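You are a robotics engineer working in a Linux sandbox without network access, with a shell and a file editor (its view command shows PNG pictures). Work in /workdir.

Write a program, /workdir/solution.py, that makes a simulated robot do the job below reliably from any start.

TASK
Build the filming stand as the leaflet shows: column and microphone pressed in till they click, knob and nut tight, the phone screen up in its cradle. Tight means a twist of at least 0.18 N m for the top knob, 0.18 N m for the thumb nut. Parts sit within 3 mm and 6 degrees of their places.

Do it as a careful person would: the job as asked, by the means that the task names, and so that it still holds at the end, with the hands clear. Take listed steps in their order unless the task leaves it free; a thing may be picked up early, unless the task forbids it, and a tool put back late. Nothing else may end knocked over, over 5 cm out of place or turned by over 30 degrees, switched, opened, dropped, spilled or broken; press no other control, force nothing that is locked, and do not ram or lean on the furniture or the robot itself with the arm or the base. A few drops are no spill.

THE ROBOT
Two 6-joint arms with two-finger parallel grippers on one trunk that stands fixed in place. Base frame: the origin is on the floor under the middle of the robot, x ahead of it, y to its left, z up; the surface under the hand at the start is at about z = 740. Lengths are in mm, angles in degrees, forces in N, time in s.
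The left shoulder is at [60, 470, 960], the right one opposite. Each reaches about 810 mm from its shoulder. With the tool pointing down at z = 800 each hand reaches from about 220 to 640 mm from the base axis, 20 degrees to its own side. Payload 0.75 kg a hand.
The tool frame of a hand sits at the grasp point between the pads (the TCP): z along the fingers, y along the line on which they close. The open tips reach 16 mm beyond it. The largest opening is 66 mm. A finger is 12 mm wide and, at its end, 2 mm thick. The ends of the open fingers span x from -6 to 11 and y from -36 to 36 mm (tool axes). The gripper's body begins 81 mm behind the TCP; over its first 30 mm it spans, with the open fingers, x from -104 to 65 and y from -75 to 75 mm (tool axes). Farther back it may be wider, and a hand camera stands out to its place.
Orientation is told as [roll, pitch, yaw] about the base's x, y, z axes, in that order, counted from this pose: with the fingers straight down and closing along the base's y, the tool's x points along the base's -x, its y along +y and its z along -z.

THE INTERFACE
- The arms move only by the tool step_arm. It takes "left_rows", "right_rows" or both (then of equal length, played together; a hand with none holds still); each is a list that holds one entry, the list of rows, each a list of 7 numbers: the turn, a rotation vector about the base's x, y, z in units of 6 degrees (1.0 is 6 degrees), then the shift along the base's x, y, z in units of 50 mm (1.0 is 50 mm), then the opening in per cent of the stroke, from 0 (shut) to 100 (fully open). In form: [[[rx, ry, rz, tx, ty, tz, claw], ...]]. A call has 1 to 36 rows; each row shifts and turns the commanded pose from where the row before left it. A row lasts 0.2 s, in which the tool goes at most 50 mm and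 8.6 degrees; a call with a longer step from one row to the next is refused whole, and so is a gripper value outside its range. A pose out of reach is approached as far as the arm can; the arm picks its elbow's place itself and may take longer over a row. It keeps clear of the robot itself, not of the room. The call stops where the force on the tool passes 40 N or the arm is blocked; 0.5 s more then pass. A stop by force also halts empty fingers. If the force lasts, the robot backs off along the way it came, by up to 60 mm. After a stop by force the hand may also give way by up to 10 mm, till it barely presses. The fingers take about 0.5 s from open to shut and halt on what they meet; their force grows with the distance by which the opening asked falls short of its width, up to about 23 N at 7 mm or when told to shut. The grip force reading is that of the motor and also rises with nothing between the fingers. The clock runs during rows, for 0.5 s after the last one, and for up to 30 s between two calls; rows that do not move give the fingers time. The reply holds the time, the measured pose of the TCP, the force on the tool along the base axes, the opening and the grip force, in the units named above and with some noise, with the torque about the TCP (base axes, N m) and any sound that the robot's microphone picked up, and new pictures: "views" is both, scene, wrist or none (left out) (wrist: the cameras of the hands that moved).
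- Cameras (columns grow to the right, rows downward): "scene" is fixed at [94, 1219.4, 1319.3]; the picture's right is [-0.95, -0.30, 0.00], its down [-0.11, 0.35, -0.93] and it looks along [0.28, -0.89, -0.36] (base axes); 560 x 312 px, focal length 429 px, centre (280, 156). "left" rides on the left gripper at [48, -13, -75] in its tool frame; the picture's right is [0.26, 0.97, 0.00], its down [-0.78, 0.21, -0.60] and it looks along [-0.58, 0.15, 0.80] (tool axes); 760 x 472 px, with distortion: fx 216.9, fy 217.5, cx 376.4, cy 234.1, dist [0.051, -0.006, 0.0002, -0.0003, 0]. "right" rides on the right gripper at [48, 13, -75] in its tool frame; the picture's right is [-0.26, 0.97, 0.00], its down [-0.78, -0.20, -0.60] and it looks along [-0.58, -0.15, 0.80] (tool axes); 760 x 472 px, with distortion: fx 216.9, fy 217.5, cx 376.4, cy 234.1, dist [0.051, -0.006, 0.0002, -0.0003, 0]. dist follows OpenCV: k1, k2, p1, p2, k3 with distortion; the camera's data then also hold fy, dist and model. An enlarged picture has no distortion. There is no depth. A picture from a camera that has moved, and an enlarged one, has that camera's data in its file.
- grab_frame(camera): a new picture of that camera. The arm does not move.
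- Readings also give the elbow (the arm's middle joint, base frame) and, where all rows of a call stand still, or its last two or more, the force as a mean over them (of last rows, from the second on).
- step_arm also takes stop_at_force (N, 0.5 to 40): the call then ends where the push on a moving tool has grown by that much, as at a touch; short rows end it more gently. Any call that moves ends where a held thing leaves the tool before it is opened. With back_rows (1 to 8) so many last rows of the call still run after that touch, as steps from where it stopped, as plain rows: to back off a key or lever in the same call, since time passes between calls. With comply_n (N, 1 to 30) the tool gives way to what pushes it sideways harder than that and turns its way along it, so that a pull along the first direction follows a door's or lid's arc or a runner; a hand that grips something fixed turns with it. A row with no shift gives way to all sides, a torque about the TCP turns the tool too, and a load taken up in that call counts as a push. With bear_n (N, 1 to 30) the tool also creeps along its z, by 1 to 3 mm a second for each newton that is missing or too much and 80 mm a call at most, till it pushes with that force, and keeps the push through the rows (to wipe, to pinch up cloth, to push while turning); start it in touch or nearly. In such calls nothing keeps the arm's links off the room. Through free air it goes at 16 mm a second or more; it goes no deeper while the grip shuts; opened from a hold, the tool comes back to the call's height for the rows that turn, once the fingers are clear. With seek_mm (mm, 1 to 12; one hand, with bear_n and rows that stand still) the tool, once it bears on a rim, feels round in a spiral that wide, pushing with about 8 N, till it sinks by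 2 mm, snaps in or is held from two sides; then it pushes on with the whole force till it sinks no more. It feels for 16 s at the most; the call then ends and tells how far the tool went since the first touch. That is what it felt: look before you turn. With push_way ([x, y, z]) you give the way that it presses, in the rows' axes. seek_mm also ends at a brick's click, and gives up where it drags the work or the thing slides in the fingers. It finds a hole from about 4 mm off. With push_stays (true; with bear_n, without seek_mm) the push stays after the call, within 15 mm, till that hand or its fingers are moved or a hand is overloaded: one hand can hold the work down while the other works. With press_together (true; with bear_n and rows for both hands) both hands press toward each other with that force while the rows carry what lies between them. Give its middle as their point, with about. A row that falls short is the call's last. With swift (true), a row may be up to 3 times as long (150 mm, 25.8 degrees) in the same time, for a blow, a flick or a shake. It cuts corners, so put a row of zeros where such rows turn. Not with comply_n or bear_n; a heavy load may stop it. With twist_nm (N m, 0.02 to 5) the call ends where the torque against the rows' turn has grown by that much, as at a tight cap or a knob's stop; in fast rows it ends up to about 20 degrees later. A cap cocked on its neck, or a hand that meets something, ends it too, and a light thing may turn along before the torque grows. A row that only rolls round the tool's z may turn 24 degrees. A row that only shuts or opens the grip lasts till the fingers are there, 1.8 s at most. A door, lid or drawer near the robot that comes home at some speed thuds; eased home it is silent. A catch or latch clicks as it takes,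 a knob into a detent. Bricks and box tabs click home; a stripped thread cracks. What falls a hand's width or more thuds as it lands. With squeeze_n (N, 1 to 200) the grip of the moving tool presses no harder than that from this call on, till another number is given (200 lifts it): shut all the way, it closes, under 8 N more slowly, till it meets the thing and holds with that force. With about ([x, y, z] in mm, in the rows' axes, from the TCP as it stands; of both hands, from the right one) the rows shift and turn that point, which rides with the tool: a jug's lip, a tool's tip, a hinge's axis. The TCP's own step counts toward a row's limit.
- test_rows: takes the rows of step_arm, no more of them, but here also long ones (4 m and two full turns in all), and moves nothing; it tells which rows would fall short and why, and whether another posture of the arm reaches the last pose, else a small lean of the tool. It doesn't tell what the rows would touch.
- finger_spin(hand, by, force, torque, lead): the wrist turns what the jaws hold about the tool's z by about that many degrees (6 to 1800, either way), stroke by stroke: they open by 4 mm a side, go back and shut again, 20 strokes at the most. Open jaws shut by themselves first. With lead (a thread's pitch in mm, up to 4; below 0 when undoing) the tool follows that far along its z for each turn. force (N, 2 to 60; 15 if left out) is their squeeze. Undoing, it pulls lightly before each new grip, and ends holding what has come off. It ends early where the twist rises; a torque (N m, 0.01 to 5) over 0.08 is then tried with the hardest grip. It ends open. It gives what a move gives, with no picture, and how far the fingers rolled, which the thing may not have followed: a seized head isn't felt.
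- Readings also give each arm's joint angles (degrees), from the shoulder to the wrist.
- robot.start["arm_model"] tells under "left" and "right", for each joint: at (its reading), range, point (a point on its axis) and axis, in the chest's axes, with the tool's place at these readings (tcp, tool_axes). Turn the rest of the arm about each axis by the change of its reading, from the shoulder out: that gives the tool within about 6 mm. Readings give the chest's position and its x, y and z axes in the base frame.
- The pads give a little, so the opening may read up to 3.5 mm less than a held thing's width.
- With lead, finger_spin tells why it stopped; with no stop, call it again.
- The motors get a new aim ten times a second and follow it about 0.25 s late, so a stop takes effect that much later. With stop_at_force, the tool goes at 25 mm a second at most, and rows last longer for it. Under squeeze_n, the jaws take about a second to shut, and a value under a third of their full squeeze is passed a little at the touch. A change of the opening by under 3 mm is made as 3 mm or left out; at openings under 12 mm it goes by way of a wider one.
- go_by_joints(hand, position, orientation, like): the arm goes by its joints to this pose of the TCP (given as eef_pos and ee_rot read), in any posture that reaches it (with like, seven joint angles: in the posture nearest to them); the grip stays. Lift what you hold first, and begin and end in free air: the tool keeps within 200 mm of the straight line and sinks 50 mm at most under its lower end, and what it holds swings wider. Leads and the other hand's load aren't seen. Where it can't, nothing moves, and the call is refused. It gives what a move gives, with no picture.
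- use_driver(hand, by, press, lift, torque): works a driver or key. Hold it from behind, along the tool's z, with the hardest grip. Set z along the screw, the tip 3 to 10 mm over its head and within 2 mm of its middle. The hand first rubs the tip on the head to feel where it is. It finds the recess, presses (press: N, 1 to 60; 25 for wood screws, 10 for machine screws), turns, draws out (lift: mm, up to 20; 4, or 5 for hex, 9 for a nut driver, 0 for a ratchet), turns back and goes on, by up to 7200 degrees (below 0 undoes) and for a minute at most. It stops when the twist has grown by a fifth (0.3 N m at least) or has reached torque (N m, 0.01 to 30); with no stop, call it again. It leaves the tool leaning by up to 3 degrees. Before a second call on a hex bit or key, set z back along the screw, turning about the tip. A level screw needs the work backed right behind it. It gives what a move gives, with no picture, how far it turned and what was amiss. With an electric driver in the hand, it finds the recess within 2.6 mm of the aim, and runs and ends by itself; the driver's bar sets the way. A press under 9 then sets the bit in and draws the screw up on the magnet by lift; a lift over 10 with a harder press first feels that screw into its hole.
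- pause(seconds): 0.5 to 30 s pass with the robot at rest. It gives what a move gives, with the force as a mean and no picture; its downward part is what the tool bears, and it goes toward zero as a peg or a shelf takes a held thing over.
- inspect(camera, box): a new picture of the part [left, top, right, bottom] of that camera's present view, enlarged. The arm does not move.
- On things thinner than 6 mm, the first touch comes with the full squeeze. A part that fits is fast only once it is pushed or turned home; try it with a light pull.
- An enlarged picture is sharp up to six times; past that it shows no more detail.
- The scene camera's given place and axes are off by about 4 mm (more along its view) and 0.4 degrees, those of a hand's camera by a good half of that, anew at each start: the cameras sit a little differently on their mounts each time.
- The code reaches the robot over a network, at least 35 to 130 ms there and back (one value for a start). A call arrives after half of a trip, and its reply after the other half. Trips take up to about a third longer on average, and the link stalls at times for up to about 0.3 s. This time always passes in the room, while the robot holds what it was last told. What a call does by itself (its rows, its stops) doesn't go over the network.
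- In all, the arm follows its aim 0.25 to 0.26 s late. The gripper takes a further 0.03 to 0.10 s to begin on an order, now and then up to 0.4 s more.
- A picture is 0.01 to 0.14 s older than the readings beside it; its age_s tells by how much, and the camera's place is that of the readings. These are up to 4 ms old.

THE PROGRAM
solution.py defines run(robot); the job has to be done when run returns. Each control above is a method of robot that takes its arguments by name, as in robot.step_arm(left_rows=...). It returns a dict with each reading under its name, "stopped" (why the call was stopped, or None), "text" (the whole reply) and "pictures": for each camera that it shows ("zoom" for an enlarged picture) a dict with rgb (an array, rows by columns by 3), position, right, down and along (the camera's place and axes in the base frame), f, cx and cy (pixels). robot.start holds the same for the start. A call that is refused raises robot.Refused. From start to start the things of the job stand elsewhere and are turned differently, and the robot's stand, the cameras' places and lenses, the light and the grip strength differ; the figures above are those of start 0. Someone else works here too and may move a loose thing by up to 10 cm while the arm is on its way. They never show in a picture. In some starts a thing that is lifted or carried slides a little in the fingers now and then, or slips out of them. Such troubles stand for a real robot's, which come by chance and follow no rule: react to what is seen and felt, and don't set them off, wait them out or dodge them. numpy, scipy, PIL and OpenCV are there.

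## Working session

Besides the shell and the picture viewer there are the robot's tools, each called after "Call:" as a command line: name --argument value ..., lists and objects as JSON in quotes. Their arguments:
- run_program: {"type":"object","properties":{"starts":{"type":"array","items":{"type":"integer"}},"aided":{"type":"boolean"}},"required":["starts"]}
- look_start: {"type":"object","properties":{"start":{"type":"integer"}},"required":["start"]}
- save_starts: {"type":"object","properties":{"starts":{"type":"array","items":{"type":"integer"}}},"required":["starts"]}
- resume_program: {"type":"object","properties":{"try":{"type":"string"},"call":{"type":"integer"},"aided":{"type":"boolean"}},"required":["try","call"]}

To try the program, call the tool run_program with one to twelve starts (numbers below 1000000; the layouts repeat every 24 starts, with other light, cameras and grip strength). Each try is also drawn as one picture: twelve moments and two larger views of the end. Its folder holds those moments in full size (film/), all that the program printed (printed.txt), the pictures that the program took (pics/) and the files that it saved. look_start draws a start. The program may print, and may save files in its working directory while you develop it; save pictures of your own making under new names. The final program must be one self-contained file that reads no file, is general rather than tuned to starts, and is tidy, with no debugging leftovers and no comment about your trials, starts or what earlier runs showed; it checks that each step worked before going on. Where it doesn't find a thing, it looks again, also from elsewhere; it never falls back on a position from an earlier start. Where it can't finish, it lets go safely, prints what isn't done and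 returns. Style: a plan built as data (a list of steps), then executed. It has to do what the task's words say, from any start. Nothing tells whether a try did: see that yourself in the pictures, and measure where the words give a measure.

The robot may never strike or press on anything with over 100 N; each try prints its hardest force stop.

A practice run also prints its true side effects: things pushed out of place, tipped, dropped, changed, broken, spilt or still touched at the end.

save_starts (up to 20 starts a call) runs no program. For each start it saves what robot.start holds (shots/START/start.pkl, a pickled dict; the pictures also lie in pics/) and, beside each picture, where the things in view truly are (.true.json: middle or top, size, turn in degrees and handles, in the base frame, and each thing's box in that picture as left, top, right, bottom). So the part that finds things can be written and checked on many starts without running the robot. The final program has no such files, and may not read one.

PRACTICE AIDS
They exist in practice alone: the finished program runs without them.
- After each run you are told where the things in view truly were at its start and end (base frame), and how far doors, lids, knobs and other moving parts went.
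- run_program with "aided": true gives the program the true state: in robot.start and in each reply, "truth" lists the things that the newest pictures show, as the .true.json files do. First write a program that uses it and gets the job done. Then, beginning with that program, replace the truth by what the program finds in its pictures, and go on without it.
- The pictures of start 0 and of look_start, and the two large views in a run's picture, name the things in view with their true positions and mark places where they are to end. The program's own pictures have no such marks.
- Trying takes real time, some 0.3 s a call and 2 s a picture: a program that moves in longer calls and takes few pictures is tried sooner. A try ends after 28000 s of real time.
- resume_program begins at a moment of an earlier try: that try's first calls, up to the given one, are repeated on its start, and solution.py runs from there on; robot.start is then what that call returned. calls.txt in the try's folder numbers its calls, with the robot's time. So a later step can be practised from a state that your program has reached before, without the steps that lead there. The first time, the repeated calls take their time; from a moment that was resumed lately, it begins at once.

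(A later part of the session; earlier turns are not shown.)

```bash
cd /workdir && cat src/l_builder.py
```

```text
# ---------------------------------------------------------------------------
# Handling parts
# ---------------------------------------------------------------------------
class Hands:
    def __init__(self, room, scout):
        self.room, self.scout, self.latest = room, scout, None

    @property
    def holder(self):
        return next((arm for arm in self.room.arms if arm.held), None)

    def approach(self, hold, goal):
        """Takes the tool of a hold to a pose, with the other arm out of its way."""
        arm, q, self.latest = hold.arm, hold.arm.joints(goal), hold
        postures = np.vstack([hold.postures, np.linspace(arm.q, np.nan_to_num(q), 6)])
        room = clearance(arm.movers(postures, Arm.STROKE, arm.load), arm.other.bodies, 40)
        if room.min() > 25 or arm.other.hold:
            with suppress(Blocked):
                return self.room.travel(arm, q, hold.opening)
        if not arm.other.hold:
            self.scout.park(arm.other)
        self.room.travel(arm, q, hold.opening)

    def sight(self, arm, part, hold):
        """Measures afresh where a part lies that the open hand is near."""
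        if part in self.room.built:
            merits = self.scout.study([arm], part, apply(part.world @ hold.grasp, PINCH), 45, (5, 3, 1.5, 0.8))
            found = merits[part] > FAIR_FIT
        else:
            found = self.scout.look_at(arm, part)
        if not found:
            raise Trouble(f"the {part.name} is not where it was")

    def reach_for(self, part, hold):
        """Brings the open fingers round a part."""
        arm = hold.arm
        self.approach(hold, shifted(part.world @ hold.grasp, BACK_OFF * hold.way))
        self.sight(arm, part, hold)
        goal, arm.hold = part.world @ hold.grasp, hold
        for distance, pace in ((22, 10), (8, 6), (0, 4)):
            arm.glide(shifted(goal, distance * hold.way), pace)
        if norm(apply(arm.hand.T, PINCH) - apply(goal, PINCH)) > 1.4 and norm(arm.settle(goal, 1.2, 3, hold.way)) > 4:
            raise Trouble(f"the fingers don't get round the {part.name}")

    def shut(self, arm):
        arm.grip(0)
        if not arm.hold.narrowest - 4 < arm.width < arm.hold.width + 4:
            raise Trouble(f"the {arm.hold.part.name} is not between the fingers")

    def withdraw(self, arm):
        """Lets go and draws the hand back."""
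        hold, part = arm.hold, arm.held
        arm.relax()
        if part:
            part.attach(None)
            arm.held = None
            arm.lag.reload()
        arm.grip(hold.opening)
        arm.glide(shifted(arm.hand.T, BACK_OFF * hold.way), 8)
        arm.relax()
        arm.hold = None

    def pick(self, part, hold):
        arm = hold.arm
        self.reach_for(part, hold)
        seen = apply(inv(arm.hand.T) @ part.world, hold.grasp[:3, 3])
        self.shut(arm)
        part.parent, part.T, arm.held = arm.hand, shifted(inv(hold.grasp), seen * (1, 0, 1)), part
        arm.lag.reload()
        arm.glide(shifted(arm.hand.T, hold.height * Z), 8)
        arm.hold = None

    def sits_right(self, hold):
        """Whether the held part lies in the fingers as the hold has it."""
        arm, part = hold.arm, hold.arm.held
        if arm.width < hold.narrowest - 5 or not self.scout.look_at_load(arm):
            raise Trouble(f"the {part.name} has slipped")
        slip = part.T @ hold.grasp
        return norm(apply(slip, PINCH) - PINCH) < 4.5 and norm(turn_of(slip)) < 8

    def carry(self, part, first, last):
        """Brings a part over its next place; returns False if it shifts in the fingers on the way."""
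        picked = not first.arm.held
        if picked:
            self.pick(part, first)
        part.T = part.T @ first.grasp @ inv(last.grasp)
        if picked and not self.sits_right(last):
            return False
        self.approach(last, shifted(last.part.T @ inv(part.T), last.height * Z))
        return self.sits_right(last)

    def set_down(self, hold):
        arm, part = hold.arm, hold.arm.held
        goal, arm.hold = hold.part.T @ inv(part.T), hold
        arm.glide(shifted(goal, 8 * Z), 8)
        arm.glide(shifted(goal, -3 * Z), 3, free=False)
        self.withdraw(arm)
        part.T = hold.part.T
        if not self.scout.look_at(arm, part):
            raise Trouble(f"the {part.name} didn't stay where it was set down")

    def put_away(self, arm):
        """Sets down what an arm holds, wherever there is room."""
        part = arm.held
        holds = best_detour(part, [Held(arm)], [], self.room, self.room, True)[1]
        if holds is None:
            raise Trouble(f"there is no room to set the {part.name} down")
        first, last = holds
        part.T = part.T @ first.grasp @ inv(last.grasp)
        self.approach(last, shifted(last.part.T @ inv(part.T), LIFT * Z))
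        self.set_down(last)

    def touch(self, part, hold):
        """Lays the hand on a built part, ready to press; returns the tool's pose."""
        self.reach_for(part, hold)
        self.shut(hold.arm)
        if hold.width == 0:
            hold.arm.glide(shifted(hold.arm.hand.T, -6 * Z), 2, free=False)
        return hold.arm.hand.T

    def back_out(self, arm):
        """Frees an arm from whatever it was at, keeping what it still holds."""
        if arm.held and arm.width < 3:
            self.room.things.remove(arm.held)
            arm.held = None
        if arm.held and arm.hold:
            arm.glide(shifted(arm.hand.T, self.room.lift_for(arm.held, 0) * Z), 4, free=False)
        elif arm.hold:
            self.withdraw(arm)
        arm.hold = None
        arm.sync()


class Screwing:
    """A part on its thread, with the open fingers round it."""
    SHORT_STROKES = (22, 30, 14)

    def __init__(self, hands, seat, part, hold, twist):
        self.hands, self.seat, self.part, self.hold, self.twist = hands, seat, part, hold, twist
        self.height, self.unwatched, self.aside = gap(seat, part.T)[2], 0.0, None
        self.origin = self.place_by_readings()

    def place_by_readings(self):
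        return tool_pose(self.hold.arm.joints(self.part.world @ self.hold.grasp))[:2, 3]

    def stroke(self, angle):
        part, hold = self.part, self.hold
        return hold.arm.stroke(part.world, part.world @ hold.grasp, min(angle, self.twist), hold.opening)

    def sight(self):
        part, hold = self.part, self.hold
        self.hands.sight(hold.arm, part, hold)
        note("drift", self.place_by_readings() - self.origin)
        if not norm(self.place_by_readings() - self.origin) < 9:
            raise Trouble(f"the stand gives way as the {part.name} is turned")
        hold.arm.glide(part.world @ hold.grasp, 4)
        self.height, self.unwatched, self.aside = gap(self.seat, part.T)[2], 0.0, None

    def turn(self, angle):
        """One stroke with the hardest grip; returns its torque. After two turns, or a stroke that pulls the hand
        aside unlike the one before, the part is looked at afresh."""
        self.hands.shut(self.hold.arm)
        before, (torque, self.aside) = self.aside, self.stroke(angle)
        self.height, self.unwatched = self.height - PITCH * angle / 360, self.unwatched + angle
        self.part.T = self.hands.scout.seats[self.part] = shifted(self.seat, max(self.height, 0) * Z)
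        if self.unwatched > 720 or (before is not None and norm(self.aside - before) > 3.5):
            self.sight()
        return torque

    def run_down(self):
        """Turns the part in long strokes till it is all but down."""
        torques = []
        while self.height > 0.8 and (len(torques) < 3 or torques[-1] < np.median(torques) + 0.12):
            if len(torques) * self.twist / 360 * PITCH > 20:
                raise Trouble(f"the {self.part.name} doesn't go down its thread")
            torques.append(self.turn(self.twist))
            note("screw", self.height, torques[-1] - np.median(torques))

    def pull_tight(self, least):
        """Turns on in short strokes till three have met well over the least twist. The longer the part holds against
        the fingers, the less over it need be. What the joints' friction shows in strokes with open fingers is left out."""
        self.sight()
        friction, twists = np.median([self.stroke(angle)[0] for angle in self.SHORT_STROKES]), np.zeros(0)
        while len(twists) < 90 and (twists > 0.1).sum() < 30:
            twists = np.append(twists, self.turn(self.SHORT_STROKES[len(twists) % 3]) - friction)
            note("screw", self.height, twists[-1], "short")
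            if (twists > least + max(0.08 - 0.004 * (twists > 0.1).sum(), 0)).sum() >= 3:
                return
        raise Trouble(f"the {self.part.name} doesn't get tight")


# ---------------------------------------------------------------------------
# Carrying out the steps
# ---------------------------------------------------------------------------
class Builder:
    TWISTS = (75, 50, 32, 20)

    def __init__(self, robot):
        arms = []
        for side in ("right", "left"):
            Arm(robot, side, arms)
        self.room = Room(arms)
        self.scout = Scout(robot, self.room)
        self.hands = Hands(self.room, self.scout)
        self.placed, self.watchers, self.foreseen, self.clicks = {}, arms, False, 0

    def carry_out(self, step):
        """Does a step; after any trouble it looks round afresh and tries again, another way."""
        self.room.shunned = []
        for attempt in range(6):
            try:
                if attempt:
                    self.recover()
                return getattr(self, step.action)(step)
            except Trouble as trouble:
                print(f"Trouble in '{step.action} {step.part}': {trouble}")
        raise Trouble(f"'{step.action} {step.part}' failed again and again")

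    def stand_back(self):
        for action in (self.hands.back_out, self.scout.park):
            for arm in sorted(self.room.arms, key=lambda arm: -arm.hand.place[2]):
                with suppress(Trouble):
                    action(arm)

    def recover(self):
        hands = self.hands
        self.room.shunned += [hands.latest] * bool(hands.latest)
        hands.latest, self.foreseen, self.watchers = None, False, []
        self.stand_back()
        self.scout.take_stock()
        if hands.holder and not self.scout.look_at_load(hands.holder):
            hands.put_away(hands.holder)

    def retire(self):
        """Leaves the hands empty and clear of the work."""
        self.stand_back()
        if self.hands.holder:
            with suppress(Trouble):
                self.hands.put_away(self.hands.holder)
            self.stand_back()

    # Fitting

    def seats(self, room, step, part, arms, grasps=None, headroom=20):
        return [Holds(room, arm, part, room.seat(step)[1], step.clear + headroom, drop, step.twist, grasps)
                for arm in arms for drop in {0, step.drop}]

    def picks(self, room, part, manner="square"):
        return [Holds(room, arm, part, part.world, room.lift_for(part), grasps=grasps_of(part.name, manner))
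                for arm in room.arms]

    def foresee(self, steps):
        """Sets aside the parts that the stand will hem in before their turn comes."""
        room, then = self.room, copy(self.room)
        then.things, then.built = list(room.things), list(room.built)
        for step in steps:
            if step.action != "fit" or step in self.placed:
                continue
            for part in then.loose(step.part)[:1]:
                if norm(part.place - room.built[0].place) < 240:
                    before, after = (min(best_carry(p)[0] for p in self.picks(r, part)) for r in (room, then))
                    if after > max(before + 40, 70):
                        holds = best_detour(part, self.picks(room, part), self.seats(then, step, part, room.arms),
                                            room, then)[1]
                        note("ASIDE", part.name, before, after, holds and holds[1].part.place)
                        if holds:
                            if self.hands.carry(part, *holds):
                                self.hands.set_down(holds[1])
                            else:
                                self.hands.put_away(holds[0].arm)
                then.things.remove(part)
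            then.built.append(Body(step.part, SHAPES[step.part], then.seat(step)[1]))
            then.things.append(then.built[-1])
        self.foreseen = True

    def legs(self, step, part, at_a_pinch):
        """Ways for a part's next leg: each a cost, two holds and whether it ends in the seat.

        At a pinch it comes lower over its seat, goes a longer way round or, if square, is fetched by its corners."""
        room, holder, headroom = self.room, self.hands.holder, 10 if at_a_pinch else 20
        picks = [Held(holder)] if holder else self.picks(room, part)
        seats = self.seats(room, step, part, room.arms, None, headroom)
        direct = self.seats(room, step, part, [holder], picks[0].grasps, headroom) if holder else seats
        options = [(*best_carry(a, b), True) for a in picks for b in direct if a.arm is b.arm]
        if holder and not picks[0].is_firm:
            options = [(cost + 300, *rest) for cost, *rest in options]
        least = min(option[0] for option in options)
        if least > 130:
            if at_a_pinch and not holder and KINDS[part.name][1] == 90:
                picks += self.picks(room, part, "askew")
            cost, holds = best_detour(part, picks, seats, room, room, least == np.inf)
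            if at_a_pinch and least == cost == np.inf:
                cost, holds = long_detour(part, picks, seats, room)
            options.append((cost + 40, holds, False))
        return options

    def choose(self, step):
        """The part for a step, the two holds of its next leg and whether that leg ends in its seat."""
        holder = self.hands.holder
        parts = [holder.held] if holder else self.room.loose(step.part)
        if not parts:
            raise Trouble(f"the {step.part} is nowhere to be seen")
        for at_a_pinch in (False, True):
            options = [(*leg, part) for part in parts for leg in self.legs(step, part, at_a_pinch)]
            _, holds, final, part = min(options, key=lambda option: option[0])
            if holds:
                return part, holds, final
        raise Trouble(f"no hand can bring the {step.part} to its place")

    def bring(self, step):
        """Takes the step's part one leg of its way: into its seat, or to where a better grip can be had."""
        hands, room = self.hands, self.room
        part, (first, last), final = self.choose(step)
        if not hands.carry(part, first, last):
            return
        if not final:
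            return hands.set_down(last)
        fitting = Fitting(self.scout, step, room.seat(step)[0], last)
        last.arm.hold, self.clicks = last, sum(arm.clicks for arm in room.arms)
        height = fitting.run()
        hands.withdraw(last.arm)
        self.lodge(step, part, height, fitting.watchers)

    def lodge(self, step, part, height, watchers):
        """Notes that a part has been left so high over its seat, and which arms' cameras look at it."""
        part.parent, part.T = self.room.seat(step)[0], shifted(pose(step.seat), height * Z)
        self.placed[step], self.scout.seats[part], self.watchers = part, part.T, watchers
        self.room.built.append(part)

    def is_seated(self, step):
        """Checks the part that was let go in a step. If it doesn't sit right, it counts as loose again."""
        part = self.placed[step]
        miss = self.scout.gauge(step, part, self.watchers)
        note("GAUGE", step.part, miss)
        there = miss is not None and miss[2] > -3.5
        if there and norm(miss[:2]) < 2.2 and miss[2] < step.proud + 2 and np.abs(miss[3:5]).max() < 4:
            self.scout.seats[part] = shifted(pose(step.seat), miss[2] * Z * (step.proud > 0))
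            return True
        self.room.built.remove(self.placed.pop(step))
        part.attach(None)
        if not there:
            self.room.things.remove(part)
            raise Trouble(f"the {step.part} is not in its seat")
        return False

    def has_fallen_in(self, step):
        """Whether a part that is missing has dropped from the fingers into its seat."""
        due = sum(later.action == "fit" and later.part == step.part for later in PLAN[PLAN.index(step):])
        if step not in self.placed and len(self.room.loose(step.part)) < due:
            self.room.things.append(Body(step.part, SHAPES[step.part]))
            self.lodge(step, self.room.things[-1], step.proud, [])
            with suppress(Trouble):
                return self.is_seated(step)
        return False

    def fit(self, step):
        hands = self.hands
        if hands.holder and hands.holder.held.name != step.part:
            hands.put_away(hands.holder)
        if not hands.holder and self.has_fallen_in(step):
            return
        if not self.foreseen and not hands.holder:
            self.foresee(PLAN[PLAN.index(step):])
        for _ in range(7):
            if step not in self.placed:
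                self.bring(step)
            if step in self.placed and self.is_seated(step):
                return
        raise Trouble(f"the {step.part} doesn't get to its seat")

    # Pressing and tightening

    def fitted(self, step):
        """The step before this one and the part that was fitted in it, which is checked afresh after a trouble."""
        fitting = PLAN[PLAN.index(step) - 1]
        if not self.watchers:
            self.fit(fitting)
        return fitting, self.placed[fitting]

    def press(self, step):
        """Presses a part down, harder and harder, till it clicks."""
        room, (fitting, part) = self.room, self.fitted(step)

        def clicked():
            return sum(arm.clicks for arm in room.arms) > self.clicks

        if not clicked():
            options = [Holds(room, arm, part, part.world, 0, grasps=grasps_of(part.name, "pressing")) for arm in room.arms]
            holds = min(map(best_carry, options), key=lambda option: option[0])[1]
            if holds is None:
                raise Trouble(f"no hand can press the {part.name}")
            arm, start = holds[0].arm, self.hands.touch(part, holds[0])
            if step.lead:
                arm.glide(part.world @ spin(2, 2 * step.lead - yaw_of(part.T)) @ holds[0].grasp, 2, free=False)
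                start = arm.hand.T
            for force in range(4, 32, 3):
                sunk = arm.bear_down(start, force)
                note("press", force, sunk, arm.force, arm.width)
                if clicked() or sunk > 10 or norm(arm.force) > 32:
                    break
            self.hands.withdraw(arm)
        if not clicked():
            raise Trouble(f"the {part.name} didn't click")
        part.T = self.scout.seats[part] = pose(fitting.seat, spin(2, step.lead))

    def choose_turn(self, part, seat, height):
        """A hold for turning a part, the angle of its strokes, and a hold by which the other hand steadies the base."""
        room, base, found = self.room, self.room.built[0], {}
        options = [(arm, twist) for arm in room.arms for twist in self.TWISTS]

        def surcharge(i):
            arm, twist = options[i]
            cost, turns = best_carry(Holds(room, arm, part, seat, height, twist=twist, margin=5))
            if turns is None:
                return np.inf
            swept = [Body("arm", shape, T) for shape, poses in arm.movers(turns[0].postures[::2], turns[0].opening)
                     for T in poses]
            more, braces = best_carry(Holds(room, arm.other, base, base.world, 25, keep_off=swept,
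                                            grasps=grasps_of("base", "pressing")))
            found[i] = turns[0], twist, braces and braces[0]
            return cost + more

        i = cheapest([3000 / twist for _, twist in options], surcharge, 40)
        if i is None:
            raise Trouble(f"no hand can turn the {part.name}")
        return found[i]

    def tighten(self, step):
        """Screws a part down while the other hand holds the base down."""
        room, hands, (fitting, part) = self.room, self.hands, self.fitted(step)
        hold, twist, brace = self.choose_turn(part, room.seat(fitting)[1], max(part.T[2, 3] - fitting.seat[2], 0))
        note("TURN", desc(hold), twist, desc(brace), apply(brace.grasp, PINCH), part.T[2, 3] - fitting.seat[2])
        start = hands.touch(room.built[0], brace)
        for force in (7, 14, 21):
            brace.arm.bear_down(start, force)
        hands.reach_for(part, hold)
        screwing = Screwing(hands, pose(fitting.seat), part, hold, twist)
        screwing.run_down()
        screwing.pull_tight(step.torque)
        hands.withdraw(hold.arm)
        hands.withdraw(brace.arm)
        miss = self.scout.gauge(fitting, part, [hold.arm])
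        note("GAUGE", miss)
        if miss is None or miss[2] > 2:
            raise Trouble(f"the {part.name} is not down on its seat")
        self.stand_back()
```

```bash
cd /workdir && cat src/j_scout.py src/k_fitting.py src/m_plan.py
```

```text
# ---------------------------------------------------------------------------
# Looking
# ---------------------------------------------------------------------------
PARKED = np.array([-8.0, -20.0, 105.0, 0.0, 90.0, 0.0])
# Where the right hand looks over its half of the table from: x, y, azimuth and tilt (the left one's are mirrored),
# and how these change from one round of looking to the next
LOOKOUTS = [(-120, -260, 0, 12), (-20, -400, 75, 15), (30, -300, 140, 0), (-40, -140, -70, 5), (-150, -150, 35, 25)]
DETOURS = [(0, 0, 0, 0), (30, -90, -35, 5), (-50, 70, 40, 10)]
HAND_DOUBT, SEAT_DOUBT = (1.5, 1.5, 1.5, 0.25, 0.25, 0.25), (0.3, 0.3, 0.5, 0.4, 0.4, 0.8)
BASE_DOUBT, GRIP_DOUBT = (1.5, 1.5, 0.1, 0.03, 0.03, 0.6), (2, 0.6, 2, 1.5, 3, 1.5)
GOOD_FIT, FAIR_FIT = 0.68, 0.52


class Scout:
    """Keeps the room's picture of the world true."""

    def __init__(self, robot, room):
        self.robot, self.room, self.seats = robot, room, {}

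    def park(self, arm):
        if np.abs(arm.q - PARKED).max() > 3:
            self.room.travel(arm, PARKED)

    def shoot(self, arm):
        whole = arm.picture()
        return Shot(arm, [whole, arm.picture(whole.ground(np.array([(190, 10), (570, 250)])))])

    def sweep(self, arm, detour):
        """Shots of the arm's half of the table from all its lookouts."""
        shots = []
        for x, y, azimuth, tilt in np.add(LOOKOUTS, detour):
            T = shifted(aimed(azimuth * arm.sign, tilt), (x, y * arm.sign, 280))
            inward = unit((arm.root[:3, 3] - T[:3, 3]) * (1, 1, 0))
            q = arm.joints(shifted(T, np.outer(np.arange(0, 300, 10), inward)))
            q[:, 4:] = q[:, 4:].clip(JOINT_LOW[4:] + 5, JOINT_HIGH[4:] - 5)
            movers = arm.movers(np.nan_to_num(q), Arm.STROKE, arm.load)
            room = clearance(movers, self.room.obstacles() + arm.other.bodies, 30)
            costs = strain(q) + np.arange(len(q)) + crowding(room, 15, 30, 5)
            if np.isfinite(costs.min()):
                with suppress(Trouble):
                    self.room.travel(arm, q[costs.argmin()])
                    shots.append(self.shoot(arm))
        self.park(arm)
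        return shots

    def survey(self):
        """Finds the mat, calibrates the arms on it and finds the things."""
        room, mat = self.room, mat_in(self.robot.start["pictures"]["scene"])
        if mat is None:
            raise Trouble("the mat is nowhere to be seen")
        for arm in room.arms:
            arm.told_root = inv(mat) @ arm.shoulder
            arm.calibrate()
        room.locate_stand()
        shots = []
        for arm in room.arms:
            for detour in DETOURS:
                own = self.sweep(arm, detour)
                if calibrate_on_mat(arm, own) >= 3:
                    break
            else:
                raise Trouble(f"the {arm.side} camera doesn't show the mat clearly")
            shots += own
        room.locate_stand()
        self.take_stock(shots)

    def take_stock(self, shots=()):
        """Finds the base and all loose things afresh, looking from elsewhere as long as one is missing."""
        room, shots = self.room, list(shots)
        for detour in DETOURS:
            if any(detour) or not shots:
                shots += [shot for arm in room.arms for shot in self.sweep(arm, detour)]
            if not self.seek(shots):
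                break
        if not room.built:
            raise Trouble("the base is nowhere to be seen")

    def seek(self, shots):
        """Finds the things in these shots; returns how many are missing."""
        room, missing = self.room, 0
        search = Search(shots, [])
        things = [search.leaflet()]
        base = search.find("base", [body.T for body in room.built[:1]])
        if base is None:
            return len(KINDS)
        room.built = room.built or [base]
        room.built[0].T = pose(base.place * (1, 1, 0), spin(2, yaw_of(base.T)))
        things += room.built
        search, held = Search(shots, things), [arm.held for arm in room.arms if arm.held]
        for kind in KINDS:
            wanted = max(1, sum(step.part == kind and step.action == "fit" for step in PLAN))
            for _ in range(wanted - sum(body.name == kind for body in things + held)):
                body = search.find(kind, [body.world for body in room.loose(kind) if body not in held])
                things += [body] * bool(body)
                missing += not body
        room.things = things + held
        return missing

    def match(self, views, part, doubt, starts):
        """Fits a part to the views from each of these poses, the likeliest first; returns whether it was found."""
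        before, rated = part.T, []
        for start in starts:
            part.T = start
            score = fit(views, [part], {part: doubt}, self.room.things, (5, 3, 1.5, 1))[part]
            strayed = norm(apply(part.T, part.shape.middle) - apply(start, part.shape.middle))
            rated.append((merit_of(score) - 0.07 * bool(rated) - 0.02 * max(strayed - 5, 0), part.T))
            if rated[-1][0] > GOOD_FIT:
                break
        merit, T = max(rated, key=lambda entry: entry[0])
        part.T = T if merit > FAIR_FIT else before
        return merit > FAIR_FIT

    def look_at(self, arm, part):
        """Measures a standing part afresh; returns whether it is still about where it was."""
        view = arm.picture(apply(part.world, part.shape.hull * 1.15))
        starts = [part.T, *shifted(part.T, circle(7, 0, n=6))]
        return self.match([view], part, (3, 3, 1, 1, 1, 3), starts)

    def look_at_load(self, arm):
        """Measures how a part lies in the fingers, where it may have slid or swung; returns whether it was found."""
        part = arm.held
        view = arm.picture(apply(part.world, part.shape.hull * 1.15))
        slides = [(0, 0, 0), *(circle(7, 0, n=6)[:, [0, 2, 1]]), *(circle(14, 0, n=8)[:, [0, 2, 1]])]
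        slips = [(slide, 0) for slide in slides] + [(0, angle * side) for angle in range(10, 91, 10) for side in (-1, 1)]
        starts = [pose(PINCH + slide, spin(1, angle)) @ pose(-PINCH) @ part.T for slide, angle in slips]
        starts[1:1] = part.T @ spin(2, [-15, 15, -30, 30] if KINDS[part.name][1] == 90 else [])
        return self.match([view], part, GRIP_DOUBT, starts)

    def study(self, arms, host, mouth, span, radii=(3, 1.5, 0.8)):
        """Measures, by the cameras of these arms, how the built and the held parts lie around the mouth."""
        room, base = self.room, self.room.built[0]
        held = [arm.held for arm in arms if arm.held]
        points = mouth + span * np.vstack([circle(1, -0.5, n=8), circle(1, 1, n=8)])
        views = [arm.picture(points) for arm in arms] + [arm.picture() for arm in arms if len(arms) == 1]
        near = [body for body in room.built
                if body.shape.distance(apply(inv(body.world), mouth[None]), 200)[0] < 2 * span]
        free = {base: BASE_DOUBT, **{arm.hand: HAND_DOUBT for arm in arms}, **{part: GRIP_DOUBT for part in held}}
        free.update({body: SEAT_DOUBT for body in host.chain() + near if body is not base})
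        scores = fit(views, held + near, free, room.things, radii, self.seats)
        for arm in arms:
            arm.keep_trim()
        return {body: merit_of(score) for body, score in scores.items()}

    def gauge(self, step, part, arms):
        """Measures how a part that was let go lies to its seat, first by these arms' cameras, then from elsewhere.

        Returns the step from the seat to the part, or None if the part isn't there."""
        room, seat = self.room, pose(step.seat)
        for arm in [None] * bool(arms) + room.arms:
            if arm:
                hiders = [body for body in room.standing if body is not part]
                shown = apply(part.world, part.shape.skin[part.shape.skin[:, 2] > part.shape.middle[2]])
                q, arms = room.vantage(arm, shown[thinned(len(shown), 30)], hiders), [arm]
                if q is None:
                    continue
                room.travel(arm, q)
            part.T = self.seats[part]
            merits = self.study(arms, part, apply(part.world, part.shape.middle), step.span, (5, 3, 1.5, 0.8))
            if merits[part] > GOOD_FIT:
                return gap(seat, part.T)
            heights = np.arange(0, step.clear + 4, 4)
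            points = apply(part.parent.world @ shifted(seat, np.outer(heights, Z)), part.shape.hull).reshape(-1, 3)
            starts = [part.T, *shifted(seat, np.outer(heights, Z))]
            if self.match([arm.picture(points) for arm in arms], part, (2, 2, 3, 4, 4, 4), starts):
                return gap(seat, part.T)
        return None
# ---------------------------------------------------------------------------
# Bringing a held part into its seat
# ---------------------------------------------------------------------------
class Fitting:
    """A held part over its seat. Heights count from the seat; offsets and leans are in the host's axes."""

    def __init__(self, scout, step, host, hold):
        self.scout, self.step, self.host, self.hold = scout, step, host, hold
        self.arm, self.part, self.watchers = hold.arm, hold.arm.held, [hold.arm]
        self.seat = pose(step.seat)

    def tool_at(self, height, offset=0 * Z, lean=0 * Z):
        return self.host.world @ nudged(self.seat, np.append(height * Z + offset, lean)) @ inv(self.part.T)

    @property
    def miss(self):
        return gap(self.seat, inv(self.host.world) @ self.part.world)

    @property
    def height(self):
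        return self.miss[2]

    @property
    def mouth(self):
        return apply(self.host.world @ self.seat, (self.step.gate + self.step.clear) / 2 * Z)

    def post_watcher(self):
        """Brings the other arm's camera to where it sees the seat from the side."""
        room, arm, hold = self.scout.room, self.arm, self.hold
        points = self.mouth + np.vstack([circle(self.step.span / 3, z, n=6) for z in (2, 12)])
        sight = unit(self.mouth - (self.tool_at(self.step.clear + 5) @ arm.camera.T)[:3, 3])
        q = room.vantage(arm.other, points, [body for body in room.standing if body is not self.host],
                         arm.movers(hold.postures, hold.opening), sight)
        if q is not None:
            with suppress(Blocked):
                if np.abs(q - arm.other.q).max() > 0.5:
                    room.travel(arm.other, q)
                self.watchers = room.arms

    def check(self, radii=(3, 1.5, 0.8)):
        """Measures the part and the stand afresh; both must show."""
        merits = self.scout.study(self.watchers, self.host, self.mouth, self.step.span, radii)
        if min(merits.pop(self.part), max(merits.values())) < FAIR_FIT:
            raise Trouble(f"the {self.step.part} doesn't show clearly over its seat")

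    def move(self, *stations):
        """Goes in touch through these stations (height, offset, lean), a millimetre or two a row."""
        tools = [self.arm.hand.T] + [self.tool_at(*station) for station in stations]
        self.arm.trace(np.vstack([between(a, b, 4) for a, b in zip(tools, tools[1:])]), 2, free=False)

    def bearings(self):
        """The ways in which the part may lean, the easiest first."""
        room, step = self.scout.room, self.step
        ways = spin(2, step.bearings)[:, :3, 0]
        q = self.arm.joints(np.array([self.tool_at(step.gate, 0 * Z, LEAN * np.cross(Z, way)) for way in ways]))
        space = clearance(self.arm.movers(np.nan_to_num(q), self.arm.width), room.obstacles(), 10)
        costs = np.minimum(strain(q), 30) + crowding(space, 0, 10, 20) + np.where(leeway(q) > -2, 0, np.inf)
        return [ways[i] for i in np.argsort(costs) if np.isfinite(costs[i])]

    def drop_in(self, offset):
        gate = self.step.gate
        self.arm.settle(self.tool_at(gate + 1.5 + 2.2 * (self.step.clear > gate), offset), 0.8, 3)
        self.move((gate - 6, offset))

    def lean_in(self, way):
        """Leans the part so that its low side dips past the rim, draws that side to the wall and rights the part."""
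        gate, girth, lean = self.step.gate, self.step.girth, LEAN * np.cross(Z, way)
        draw, dip = np.sign(girth) * way, abs(girth) * np.radians(LEAN)
        slack = np.clip(abs(girth) / 3, 1.1, 2.5)
        self.arm.glide(self.tool_at(gate + 8, 0 * Z, lean), 4)
        self.arm.settle(self.tool_at(gate + dip + 1.5, -slack * draw, lean), 0.9, 3)
        self.move((gate - 3, -slack * draw, lean))
        note("dipped", self.miss, gate)
        self.move((gate - 3, 3 * draw, lean))
        note("drawn", self.miss)
        self.move((gate - 4, 2.5 * draw), (gate - 7, 0 * Z))

    def rock(self, level, reach, lean, twist=0.0):
        """Bears down toward a height while going round in a small circle, leaning outward and twisting to and fro."""
        stations = [(level, reach * way, lean * np.cross(Z, way) + (-1) ** i * twist * Z)
                    for i, way in enumerate(circle(1, 0, n=4))]
        self.move(*stations, (level,))

    def enter(self):
        """Gets the part past its gate, now straight and now leaning, and rocks it where it all but goes in."""
        step, arm = self.step, self.arm
        ways = self.bearings()
        for attempt in range(9):
            if attempt:
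                arm.glide(self.tool_at(step.gate + 6), 4, free=False)
                self.check()
            with suppress(Blocked):
                if ways and (attempt % 3 != 0 if step.chamfered else attempt % 3 != 2):
                    way = ways.pop(0)
                    self.lean_in(way)
                    ways.append(way)
                else:
                    way = None
                    self.drop_in(0.25 * np.sqrt(attempt) * spin(2, 137.5 * attempt)[:3, 0])
                note("enter", attempt, way, "sank", step.gate - self.height, self.miss)
                if -2.2 <= self.height - step.gate < 1.5:
                    self.rock(step.gate - 6, 1.3, 0.8, 1.5)
                    note("enter", attempt, "rock", "sank", step.gate - self.height, self.miss)
            if self.height < step.gate - 2.2:
                return
        raise Trouble(f"the {step.part} doesn't go in")

    def slide(self):
        """Lowers the part to where it is let go, rocking it where it sticks."""
        end, stride, stalls = self.hold.drop + self.step.proud, 6.0, 0
        while self.height > end + 1 and stalls <= self.step.rocks:
            start = self.height
            level = max(start - stride, end - 3)
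            if stride < 6:
                self.rock(level, 0.7, 0.6 + stalls / 5)
            else:
                self.arm.glide(self.tool_at(level), 5, free=False)
            note("slide", stride, level, self.miss)
            stuck = start - self.height < (start - level) / 2
            stride, stalls = (5.0, stalls + 1) if stuck else (min(2 * stride, 18), stalls)

    def run(self):
        """Returns how far over its seat the part will stay when it is let go."""
        step, arm = self.step, self.arm
        self.post_watcher()
        self.check((5, 3, 1.5, 0.8))
        arm.glide(self.tool_at(step.clear + 6), 5)
        self.check()
        if step.clear > step.gate:
            arm.glide(self.tool_at(step.gate + 6), 5)
        self.enter()
        self.slide()
        height = max(self.height, 0)
        if step.twist:
            arm.stroke(self.host.world @ self.seat, self.tool_at(height - 1), step.twist, self.hold.opening)
        return min(height, step.proud)
# ---------------------------------------------------------------------------
# The plan
# ---------------------------------------------------------------------------
LEAN = 7.0
CORNERS, ALL_ROUND, SIDES = (45, 135, 225, 315), tuple(range(0, 360, 45)), (90, 270)


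@dataclass(frozen=True)
class Step:
    """An action with a part. To fit it is to bring it to its seat, a place in its host's frame.

    Coming down, it is free till clear mm over its seat and is guided from gate mm on. girth is half the width of the
    peg that it puts in (below 0: of the hole that it puts over a peg). It may be let go drop mm over its seat."""
    action: str
    part: str
    host: str = ""
    seat: tuple = ()
    gate: float = 0.0
    clear: float = 0.0
    girth: float = 0.0
    bearings: tuple = ALL_ROUND
    chamfered: bool = True
    drop: float = 0.0
    proud: float = 0.0
    rocks: int = 2
    twist: float = 0.0
    span: float = 42.0
    lead: float = 0.0
    torque: float = 0.0


PLAN = [
    Step("fit", "column", "base", (*COLUMN_AT, 14), 27.6, 27.6, 14, CORNERS, False, proud=2.5),
    Step("press", "column", lead=1.6),
    Step("fit", "microphone", "base", (*MIC_AT, 15.8), 13.8, 13.8, 3, chamfered=False, proud=2.5),
    Step("press", "microphone"),
    Step("fit", "short spacer", "column", (0, 0, 33.8), 159.4, 184, -14, CORNERS, drop=45),
    Step("fit", "yoke", "column", (0, 0, 88.8), 104.4, 129, -14, CORNERS, rocks=8),
    Step("fit", "long spacer", "column", (0, 0, 104.8), 88.4, 113, -14, CORNERS, drop=35),
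    Step("fit", "boom", "column", (0, 0, 179.8), 13.4, 38, -14, CORNERS, rocks=5),
    Step("fit", "washer", "column", (0, 0, 195.8), 21.9, 21.9, -4, drop=9),
    Step("fit", "knob", "column", (0, 0, 204.8), 12.9, 12.9, -4, proud=9, twist=20),
    Step("tighten", "knob", torque=0.18),
    Step("fit", "lamp", "yoke", (LAMP_HOLE[0], -LAMP_HOLE[1], -8), 23.7, 23.7, 14.5, chamfered=False),
    Step("fit", "lamp", "yoke", (*LAMP_HOLE, -8), 23.7, 23.7, 14.5, chamfered=False),
    Step("fit", "weight", "boom", (BOOM_STUD, 0, 15.8), 40.2, 40.2, -4, drop=27),
    Step("fit", "weight", "boom", (BOOM_STUD, 0, 27.8), 28.2, 28.2, -4, drop=15),
    Step("fit", "nut", "boom", (BOOM_STUD, 0, 39.8), 16.2, 16.2, -4, proud=13, twist=20),
    Step("tighten", "nut", torque=0.18),
    Step("fit", "cradle", "boom", (CRADLE_AT, 0, 15.8), 5.7, 5.7, -4, SIDES, span=70),
    Step("fit", "phone", "cradle", (0, 0, 7.4), 6.9, 6.9, 25, (0, 180), span=70),
]


def run(robot):
    builder, left = Builder(robot), list(PLAN)
    try:
        builder.scout.survey()
        while left:
            builder.carry_out(left[0])
            left.pop(0)
    except Trouble as trouble:
        print(f"Giving up: {trouble}. Not done:", ", ".join(f"{step.action} {step.part}" for step in left))
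    builder.retire()
```

```bash
cd /workdir && cat src/e_arm.py src/d_kin.py
```

```text
# ---------------------------------------------------------------------------
# One arm: its readings, its calibration, its camera and its soft joints
# ---------------------------------------------------------------------------
PINCH = np.array([3.6, 0.0, 11.0])


class Trouble(Exception):
    """Something did not go as planned; the step may be tried again."""


class Blocked(Trouble):
    """There is no free way for an arm; it has not moved."""


def camera_pose(picture):
    axes = np.array([picture["right"], picture["down"], picture["along"]]).T
    return pose(picture["position"], Rotation.from_matrix(axes).as_matrix())


def orientation(angles):
    return pose(R=Rotation.from_euler("xyz", angles, degrees=True).as_matrix()) @ DOWN


class Shot:
    """Pictures from one posture of an arm, with a camera of their own that stays when the arm goes on."""

    def __init__(self, arm, views):
        self.arm, self.q, self.views = arm, arm.q, views
        self.camera = Body("camera", None, arm.camera.world)
        blinders = [Body(body.name, body.shape, inv(self.camera.T) @ body.world, self.camera)
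                    for body in arm.blinders + [arm.held] * bool(arm.held)]
        for view in views:
            view.camera, view.blinders = self.camera, blinders

    @cached_property
    def open(self):
        """A mask of the first view at a quarter of its size: 1 where the robot doesn't hide the table."""
        view = self.views[0]
        uv = np.stack(np.meshgrid(*(np.arange(0, n, 4) for n in view.size)), -1)
        hidden = view.hidden(view.ground(uv.reshape(-1, 2)), []).reshape(uv.shape[:2])
        return cv2.erode(np.float32(~hidden), None)

    def sees(self, point, hiders):
        view = self.views[0]
        return view.inside(view.project(point), 8) and not view.hidden(point[None], hiders)[0]


class Lag:
    """How far the aims of soft joints must lie from where they are to be. It is learnt as the arm moves.

    Its terms: three weights that make the arm sag, then each joint's dead band, then what is left over."""
    STIFFNESS = np.radians([70, 300, 260, 58, 45, 12])

    def __init__(self):
        self.terms = np.array([16, 6, 2.1, 0.14, 0.72, 0.45, 0.2, 0.2, 0.1, 0, -0.1, 0.5, 0, -0.1, 0])
        self.doubt = np.diag([3, 1, 0.3, 0.05, 0.15, 0.12, 0.1, 0.1, 0.1, 0.1, 0.3, 0.5, 0.2, 0.2, 0.2]) ** 2

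    def slopes(self, q, ways):
        sag = -weighing(q) / self.STIFFNESS[:, None]
        each = np.eye(6) + 0 * sag[..., :1]
        return np.concatenate([sag, each * np.asarray(ways)[..., None], each], -1)

    def aim(self, q, ways=0):
        """The aims for these postures, reached with the joints going these ways (-1 to 1)."""
        return q + self.slopes(q, ways) @ self.terms

    def learn(self, aim, q, ways, gone):
        """Takes in where an aim has brought the arm in free air, so many degrees from where it was."""
        back, slopes = np.linalg.inv(jacobian(q)), self.slopes(q, ways)
        wander = 0.25 * back[:, :3]
        self.doubt[9:, 9:] += (wander @ wander.T + np.eye(6) * 0.05 ** 2) * min(0.05 + gone / 12, 3)
        slack = 0.07 + (1 - np.abs(ways)) * (self.terms[3:9] + 0.2)
        noise = back @ np.diag([0.7] * 3 + [0.1] * 3) ** 2 @ back.T + np.diag(slack ** 2)
        surprise, spread = aim - self.aim(q, ways), slopes @ self.doubt @ slopes.T + noise
        spread *= max(1, surprise @ np.linalg.solve(spread, surprise) / 30)
        gain = self.doubt @ slopes.T @ np.linalg.inv(spread)
        self.terms = self.terms + gain @ surprise
        self.terms[3:9] = self.terms[3:9].clip(0.03)
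        self.doubt -= gain @ slopes @ self.doubt

    def reload(self):
        """The hand has taken up or let go of something."""
        self.doubt[2, 2] += 0.5 ** 2


class Arm:
    STROKE = 66.0
    # Standard deviations of the calibration's unknowns: the shoulder's pose, the joints' zeros, the camera's mount
    DOUBT = np.array([25, 25, 4, 0.7, 0.7, 3, 1.5, 0.7, 0.7, 3, 1.5, 4, 2, 2, 2, 0.25, 0.25, 0.25])

    def __init__(self, robot, side, pair):
        self.robot, self.side, self.pair = robot, side, pair
        pair.append(self)
        self.sign = 1 if side == "right" else -1
        self.signs = np.array([self.sign, 1, 1, self.sign, 1, self.sign])
        model, chest = robot.start["arm_model"][side], np.array(robot.start["chest position"])
        self.shoulder = pose(chest + model["point"][1])
        tool = pose(chest + model["tcp"], Rotation.from_matrix(np.array(model["tool_axes"]).T).as_matrix())
        self.told_mount = inv(tool) @ camera_pose(robot.start["pictures"][side])
        self.lens = View(robot.start["pictures"][side], None)
        self.hand = Body("hand", palm_shape(self.sign))
        self.camera = Body("camera", None, self.told_mount, self.hand)
        self.fingers = [Body("finger", finger_shape(s), parent=self.hand) for s in (-1, 1)]
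        self.links = [Body("upper arm", UPPER_ARM_SHAPE), Body("forearm", FOREARM_SHAPE)]
        self.told_root, self.errors, self.fixes = self.shoulder, np.zeros(18), []
        self.root, self.trim = self.shoulder, np.eye(4)
        self.held, self.hold, self.clicks, self.lag = None, None, 0, Lag()
        self.read(robot.start)
        self.aim, self.opening, self.astray = self.q.copy(), self.width, True

    @property
    def other(self):
        return next(arm for arm in self.pair if arm is not self)

    @property
    def bodies(self):
        return [self.hand, *self.fingers, *self.links] + [self.held] * bool(self.held)

    @property
    def blinders(self):
        """The robot's bodies that may hide something from this arm's camera."""
        return self.fingers + self.other.bodies

    # Readings and calibration

    def read(self, reply):
        self.width, self.force = reply[self.side + "_width"], np.array(reply[self.side + "_contact_force"])
        self.moment = np.array(reply[self.side + "_moment"])
        self.q = np.delete(reply[self.side + "_joint angles"], 2) * self.signs
        self.refine(shifted(orientation(reply[self.side + "_ee_rot"]), reply[self.side + "_eef_pos"]), 0.1)

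    def refine(self, tool, turn_noise):
        """Sharpens the joint readings by a reading of the tool's pose and moves the arm's bodies there."""
        J, weights = jacobian(self.q), 1 / np.array([0.07] * 3 + [turn_noise] * 3) ** 2
        miss = gap(self.shoulder @ tool_pose(self.q), tool)
        self.q = self.q + np.linalg.solve(J.T @ (J * weights[:, None]) + np.eye(6) / 0.2 ** 2, J.T @ (weights * miss))
        self.update()

    def update(self):
        chain = self.frames(self.q)
        self.links[0].T, self.links[1].T, self.hand.T = chain[1], chain[2], chain[-1]
        for finger, s in zip(self.fingers, (-1, 1)):
            finger.T = pose(Y * s * self.width / 2)

    def frames(self, q):
        *joints, tool = frames(np.asarray(q) + self.errors[6:12])
        return [self.root @ T for T in joints + [tool @ self.trim]]

    def joints(self, T):
        """The readings at which the tool truly is at T."""
        return joints_for(inv(self.root) @ T @ inv(self.trim)) - self.errors[6:12]

    def movers(self, q, opening, load=None):
        """The arm's shapes with their poses in these postures; load is a shape with its pose in the hand."""
        chain = self.frames(np.atleast_2d(q))
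        parts = [(self.hand.shape, np.eye(4))] + ([load] if load else [])
        parts += [(finger.shape, pose(Y * s * opening / 2)) for finger, s in zip(self.fingers, (-1, 1))]
        return [(shape, chain[-1] @ T) for shape, T in parts] + [(FOREARM_SHAPE, chain[2])]

    @property
    def load(self):
        return self.held and (self.held.shape, self.held.T)

    def camera_at(self, q, errors):
        return nudged(self.told_root, errors[:6]) @ tool_pose(q + errors[6:12]) @ nudged(self.told_mount, errors[12:])

    def camera_slopes(self, q):
        here = self.camera_at(q, self.errors)
        return np.stack([gap(here, self.camera_at(q, self.errors + 0.01 * step)) * 100 for step in np.eye(18)], -1)

    def calibrate(self):
        """Finds the errors that explain where the camera was seen to be: fixes of readings, pose and covariance."""
        for _ in range(4):
            H = np.diag(1 / self.DOUBT ** 2)
            g = -H @ self.errors
            if self.fixes:
                q, seen, spread = map(np.array, zip(*self.fixes))
                weights = np.linalg.inv(spread + np.diag([0.3] * 3 + [0.08] * 3) ** 2)
                slopes, miss = self.camera_slopes(q), gap(self.camera_at(q, self.errors), seen)
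                weights /= 1 + np.einsum("ni,nij,nj->n", miss, weights, miss)[:, None, None] / 100 * (_ > 1)
                H = H + np.einsum("nia,nij,njb->ab", slopes, weights, slopes)
                g = g + np.einsum("nia,nij,nj->a", slopes, weights, miss)
            self.errors = self.errors + np.linalg.solve(H, g)
        self.root, self.camera.T = nudged(self.told_root, self.errors[:6]), nudged(self.told_mount, self.errors[12:])
        self.trim = np.eye(4)
        self.update()

    def keep_trim(self):
        """Takes the hand's pose, as a fit has left it, for true till the next long move."""
        self.trim = self.trim @ inv(self.frames(self.q)[-1]) @ self.hand.T

    # Pictures

    def picture(self, points=None):
        """The camera's whole view, or an enlarged one of these points."""
        if points is None:
            picture = self.robot.grab_frame(camera=self.side)["pictures"][self.side]
        else:
            size = self.lens.size
            uv = self.lens.pixels(apply(inv(self.camera.world), points)).clip(0, size)
            half = size / 2 * np.clip((np.ptp(uv, axis=0) / size).max() + 0.03, 1 / 6, 0.95)
            middle = ((uv.min(0) + uv.max(0)) / 2).clip(half, size - half)
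            box = [int(v) for v in (*(middle - half), *(middle + half))]
            picture = self.robot.inspect(camera=self.side, box=box)["pictures"]["zoom"]
        self.refine(camera_pose(picture) @ inv(self.told_mount), 0.02)
        view = View(picture, self.camera)
        view.blinders = self.blinders
        return view

    # Motion

    def call(self, method, **arguments):
        try:
            reply = getattr(self.robot, method)(**arguments)
        except self.robot.Refused as refusal:
            raise Trouble(f"the {self.side} arm refused a move ({refusal})") from refusal
        for arm in self.pair:
            arm.read(reply)
        self.clicks += len(re.findall("snap|click", "".join(re.findall("heard:.*", reply["text"]))))
        return reply

    def sync(self):
        """In free air: gives the arm an aim that is known exactly, a little over where it is."""
        aim = self.lag.aim(self.q) - (0, 3, 0, 0, 0, 0)
        T = self.shoulder @ tool_pose(aim)
        angles = Rotation.from_matrix((T @ DOWN)[:3, :3]).as_euler("xyz", degrees=True)
        with suppress(Trouble):
            reply = self.call("go_by_joints", hand=self.side, position=T[:3, 3].tolist(), orientation=angles.tolist(),
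                              like=np.insert(aim * self.signs, 2, 0).tolist())
            self.astray = bool(reply["stopped"])
            self.aim = self.q.copy() if self.astray else aim

    def send(self, aims, openings=None):
        """Plays these joint aims, a row each, with these openings or with the one that the fingers have."""
        poses = tool_pose(np.vstack([self.aim, aims]))
        rows, openings = [], [self.opening] * len(aims) if openings is None else openings
        for step, self.opening in zip(gap(poses[:-1], poses[1:]), openings):
            n = int(max(norm(step[:3]) / 48, norm(step[3:]) / 8.3)) + 1
            claw = float(np.clip(100 * self.opening / self.STROKE, 0, 100))
            rows += [[*(step[3:] / 6 / n).tolist(), *(step[:3] / 50 / n).tolist(), claw]] * n
        for start in range(0, len(rows), 36):
            reply = self.call("step_arm", **{self.side + "_rows": [rows[start:start + 36]]})
            if reply["stopped"]:
                self.aim, self.astray = self.q.copy(), True
                raise Trouble(f"the {self.side} arm was stopped ({reply['stopped']})")
        self.aim = np.array(aims[-1])

    def follow(self, path, free=True, openings=None):
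        """Goes through these postures, a row each. In free air the lag is learnt."""
        start = self.q
        if leeway(path).min() < min(leeway(start), 0) - 4:
            raise Blocked(f"the {self.side} arm can't reach that far")
        ways = np.clip(np.diff(np.vstack([start, path]), axis=0) / 0.04, -1, 1)
        aims = self.lag.aim(path, ways)
        self.send(np.vstack([aims, aims[-1]]), None if openings is None else [*openings, openings[-1]])
        if free:
            self.lag.learn(self.aim, self.q, ways[-1], norm((self.q - start) * (1, 1, 1, 0.5, 0.5, 0.2)))

    def trace(self, tools, pace, free=True):
        """Goes from the first of these poses through the others, at so many millimetres a row and no joint hurrying."""
        path, steps = self.joints(tools), np.linalg.norm(gap(tools[:-1], tools[1:]).reshape(-1, 2, 3), axis=2)
        rows = np.hstack([steps / (pace, min(0.75 * pace, 6)), np.abs(np.diff(path, axis=0)) / 7]).max(1)
        self.follow(paced(path, rows), free)

    def glide(self, goal, pace, free=True):
        """Goes straight to a pose."""
        self.trace(between(self.hand.T, goal, 12), pace, free)

    def settle(self, goal, tolerance, tries, way=Z):
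        """Comes to a pose afresh from that way till the tool lies within the tolerance across it; returns the miss."""
        q = self.joints(goal)
        run_up, least = self.joints(shifted(goal, 6 * way)) - q, np.array([0.15, 0.35, 0.4, 0.35, 0.35, 0.3])
        outward = np.where(way @ self.root[:3, :3] @ jacobian(q)[:3] < 0, -1, 1)
        run_up = np.where(np.abs(run_up) < least, outward * least, run_up)
        for _ in range(tries):
            self.follow(q + np.outer((1, 1, 0.5, 0), run_up))
            miss = apply(self.hand.T, PINCH) - apply(goal, PINCH)
            note("  try", miss, self.q - q, np.sign(run_up), q.round())
            if norm(np.cross(miss, way)) < tolerance and abs(miss @ way) < 1.6:
                break
        return miss

    def push(self, q, force):
        """How far beyond a posture the aim must lie for the fingertips to exert this force."""
        J, R = jacobian(q + self.errors[6:12]), self.root[:3, :3]
        torque = np.cross(self.hand.T[:3, :3] @ PINCH / 1000, force)
        return (np.degrees(J[:3].T @ (force @ R)) / 1000 + J[3:].T @ (torque @ R)) / Lag.STIFFNESS

    def bear_down(self, start, force):
        """Presses down where the tool touched at the pose start, stirring a little; returns how far it had sunk."""
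        sunk = (apply(start, PINCH) - apply(self.hand.T, PINCH))[2]
        q = self.joints(shifted(start, -sunk * Z))
        if leeway(q) < -8:
            raise Trouble(f"the {self.side} arm can't reach that far")
        aim = self.lag.aim(q, np.sign(self.push(q, -Z)))
        self.send([aim + self.push(q, push) for push in (*circle(2, -force, n=4), -force * Z)])
        return sunk

    def relax(self):
        """Stays where it is and presses no more."""
        self.send(np.linspace(self.aim, self.lag.aim(self.q), 4)[1:])

    def stroke(self, axis, start, angle, opening):
        """Turns the tool from the pose start clockwise about the z of a frame, opens it and goes back a little higher.

        Returns the torque that the turn met at its end, and how far the tool was then pulled aside."""
        tools = axis @ spin(2, np.linspace(0, -angle, int(angle / 3) + 2)) @ inv(axis) @ start
        tools = tools[:max(2, np.append(leeway(self.joints(tools)) > -3, False).argmin())]
        self.trace(shifted(tools, -Z), 8, free=False)
        lever = (self.hand.place - axis[:3, 3]) @ self.root[:3, :3] / 1000
        torque, aside = (self.moment + np.cross(lever, self.force))[2], gap(tools[-1], self.hand.T)[:2]
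        note("stroke", torque, self.force, gap(tools[-1], self.hand.T).round(1), self.other.force, self.width)
        self.grip(opening)
        self.trace(shifted(tools, np.outer(np.minimum(np.arange(len(tools)), 2.5), Z))[::-1], 8)
        return torque, aside

    def grip(self, opening):
        self.send([self.aim], [opening])
# ---------------------------------------------------------------------------
# Kinematics of one arm, from its shoulder: waist, shoulder, elbow, forearm roll, wrist pitch, wrist roll
# ---------------------------------------------------------------------------
UPPER_ARM, FOREARM, HAND = np.array([60.0, 0.0, 300.0]), 300.0, 199.7
JOINT_AXES, JOINT_OFFSETS = (2, 1, 1, 0, 1, 0), (0 * X, 0 * X, UPPER_ARM, 0 * X, FOREARM * X, 0 * X)
TOOL = pose(HAND * X, spin(1, 90))
JOINT_LOW = np.array([-120, -80, 26, -160, 14, -167])
JOINT_HIGH = np.array([120, 68.5, 168, 160, 108, 167])


def frames(q):
    """The frames of the six joints, then that of the tool, for one posture or many."""
    angles = np.asarray(q, float) - (0, 0, 90, 0, 0, 0)
    T, result = np.eye(4), []
    for i, (axis, offset) in enumerate(zip(JOINT_AXES, JOINT_OFFSETS)):
        T = T @ shifted(spin(axis, angles[..., i]), offset)
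        result.append(T)
    return result + [T @ TOOL]


def tool_pose(q):
    return frames(q)[-1]


def jacobian(q):
    """The tool's step (mm, degrees) for a degree of each joint."""
    *joints, tool = frames(q)
    axes = np.array([T[:3, axis] for T, axis in zip(joints, JOINT_AXES)])
    levers = tool[:3, 3] - np.array([T[:3, 3] for T in joints])
    return np.vstack([np.radians(np.cross(axes, levers)).T, axes.T])


def weighing(q):
    """The torque (N m) on each joint from a newton that hangs at the elbow, at the wrist and at the tool."""
    chain = frames(q)
    return np.stack([np.stack([(np.cross(Z, chain[k][..., :3, 3] - T[..., :3, 3]) * T[..., :3, axis]).sum(-1) * (j < k)
                               for k in (2, 4, 6)], -1) for j, (T, axis) in enumerate(zip(chain, JOINT_AXES))], -2) / 1000


def joints_for(T):
    """Joint angles that put the tool at T (NaN out of reach), elbow up and wrist bent forward."""
    wrist = T[..., :3, 3] - HAND * T[..., :3, 2]
    upper, span = norm(UPPER_ARM), np.linalg.norm(wrist, axis=-1)
    span = np.where((span > 60) & (span < upper + FOREARM), span, np.nan)
    rise = np.arcsin(wrist[..., 2] / span)
    lean = 90 - np.degrees(rise + np.arccos((upper ** 2 + span ** 2 - FOREARM ** 2) / (2 * upper * span)))
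    droop = np.degrees(np.arccos((FOREARM ** 2 + span ** 2 - upper ** 2) / (2 * FOREARM * span)) - rise)
    waist = np.degrees(np.arctan2(wrist[..., 1], wrist[..., 0]))
    shoulder = lean - np.degrees(np.arctan2(UPPER_ARM[0], UPPER_ARM[2]))
    W = spin(1, -droop) @ spin(2, -waist) @ T @ spin(1, -90)
    roll, pitch, twirl = np.degrees([np.arctan2(W[..., 1, 0], -W[..., 2, 0]), np.arccos(W[..., 0, 0].clip(-1, 1)),
                                     np.arctan2(W[..., 0, 1], W[..., 0, 2])])
    return np.stack([waist, shoulder, droop + 90 - shoulder, roll, pitch, twirl], -1)


def paced(path, rows):
    """The postures, a row each, along a path whose pieces are to take so many rows."""
    clock = np.concatenate([[0], np.cumsum(np.nan_to_num(rows) + 1e-4)])
    ticks = np.linspace(0, clock[-1], int(clock[-1]) + 2)[1:]
    return np.stack([np.interp(ticks, clock, joint) for joint in path.T], 1)


def leeway(q):
    """How many degrees the joints keep from their limits (below 0 beyond them or out of reach)."""
    return np.nan_to_num(np.minimum(q - JOINT_LOW, JOINT_HIGH - q).min(-1), nan=-99.0)
```

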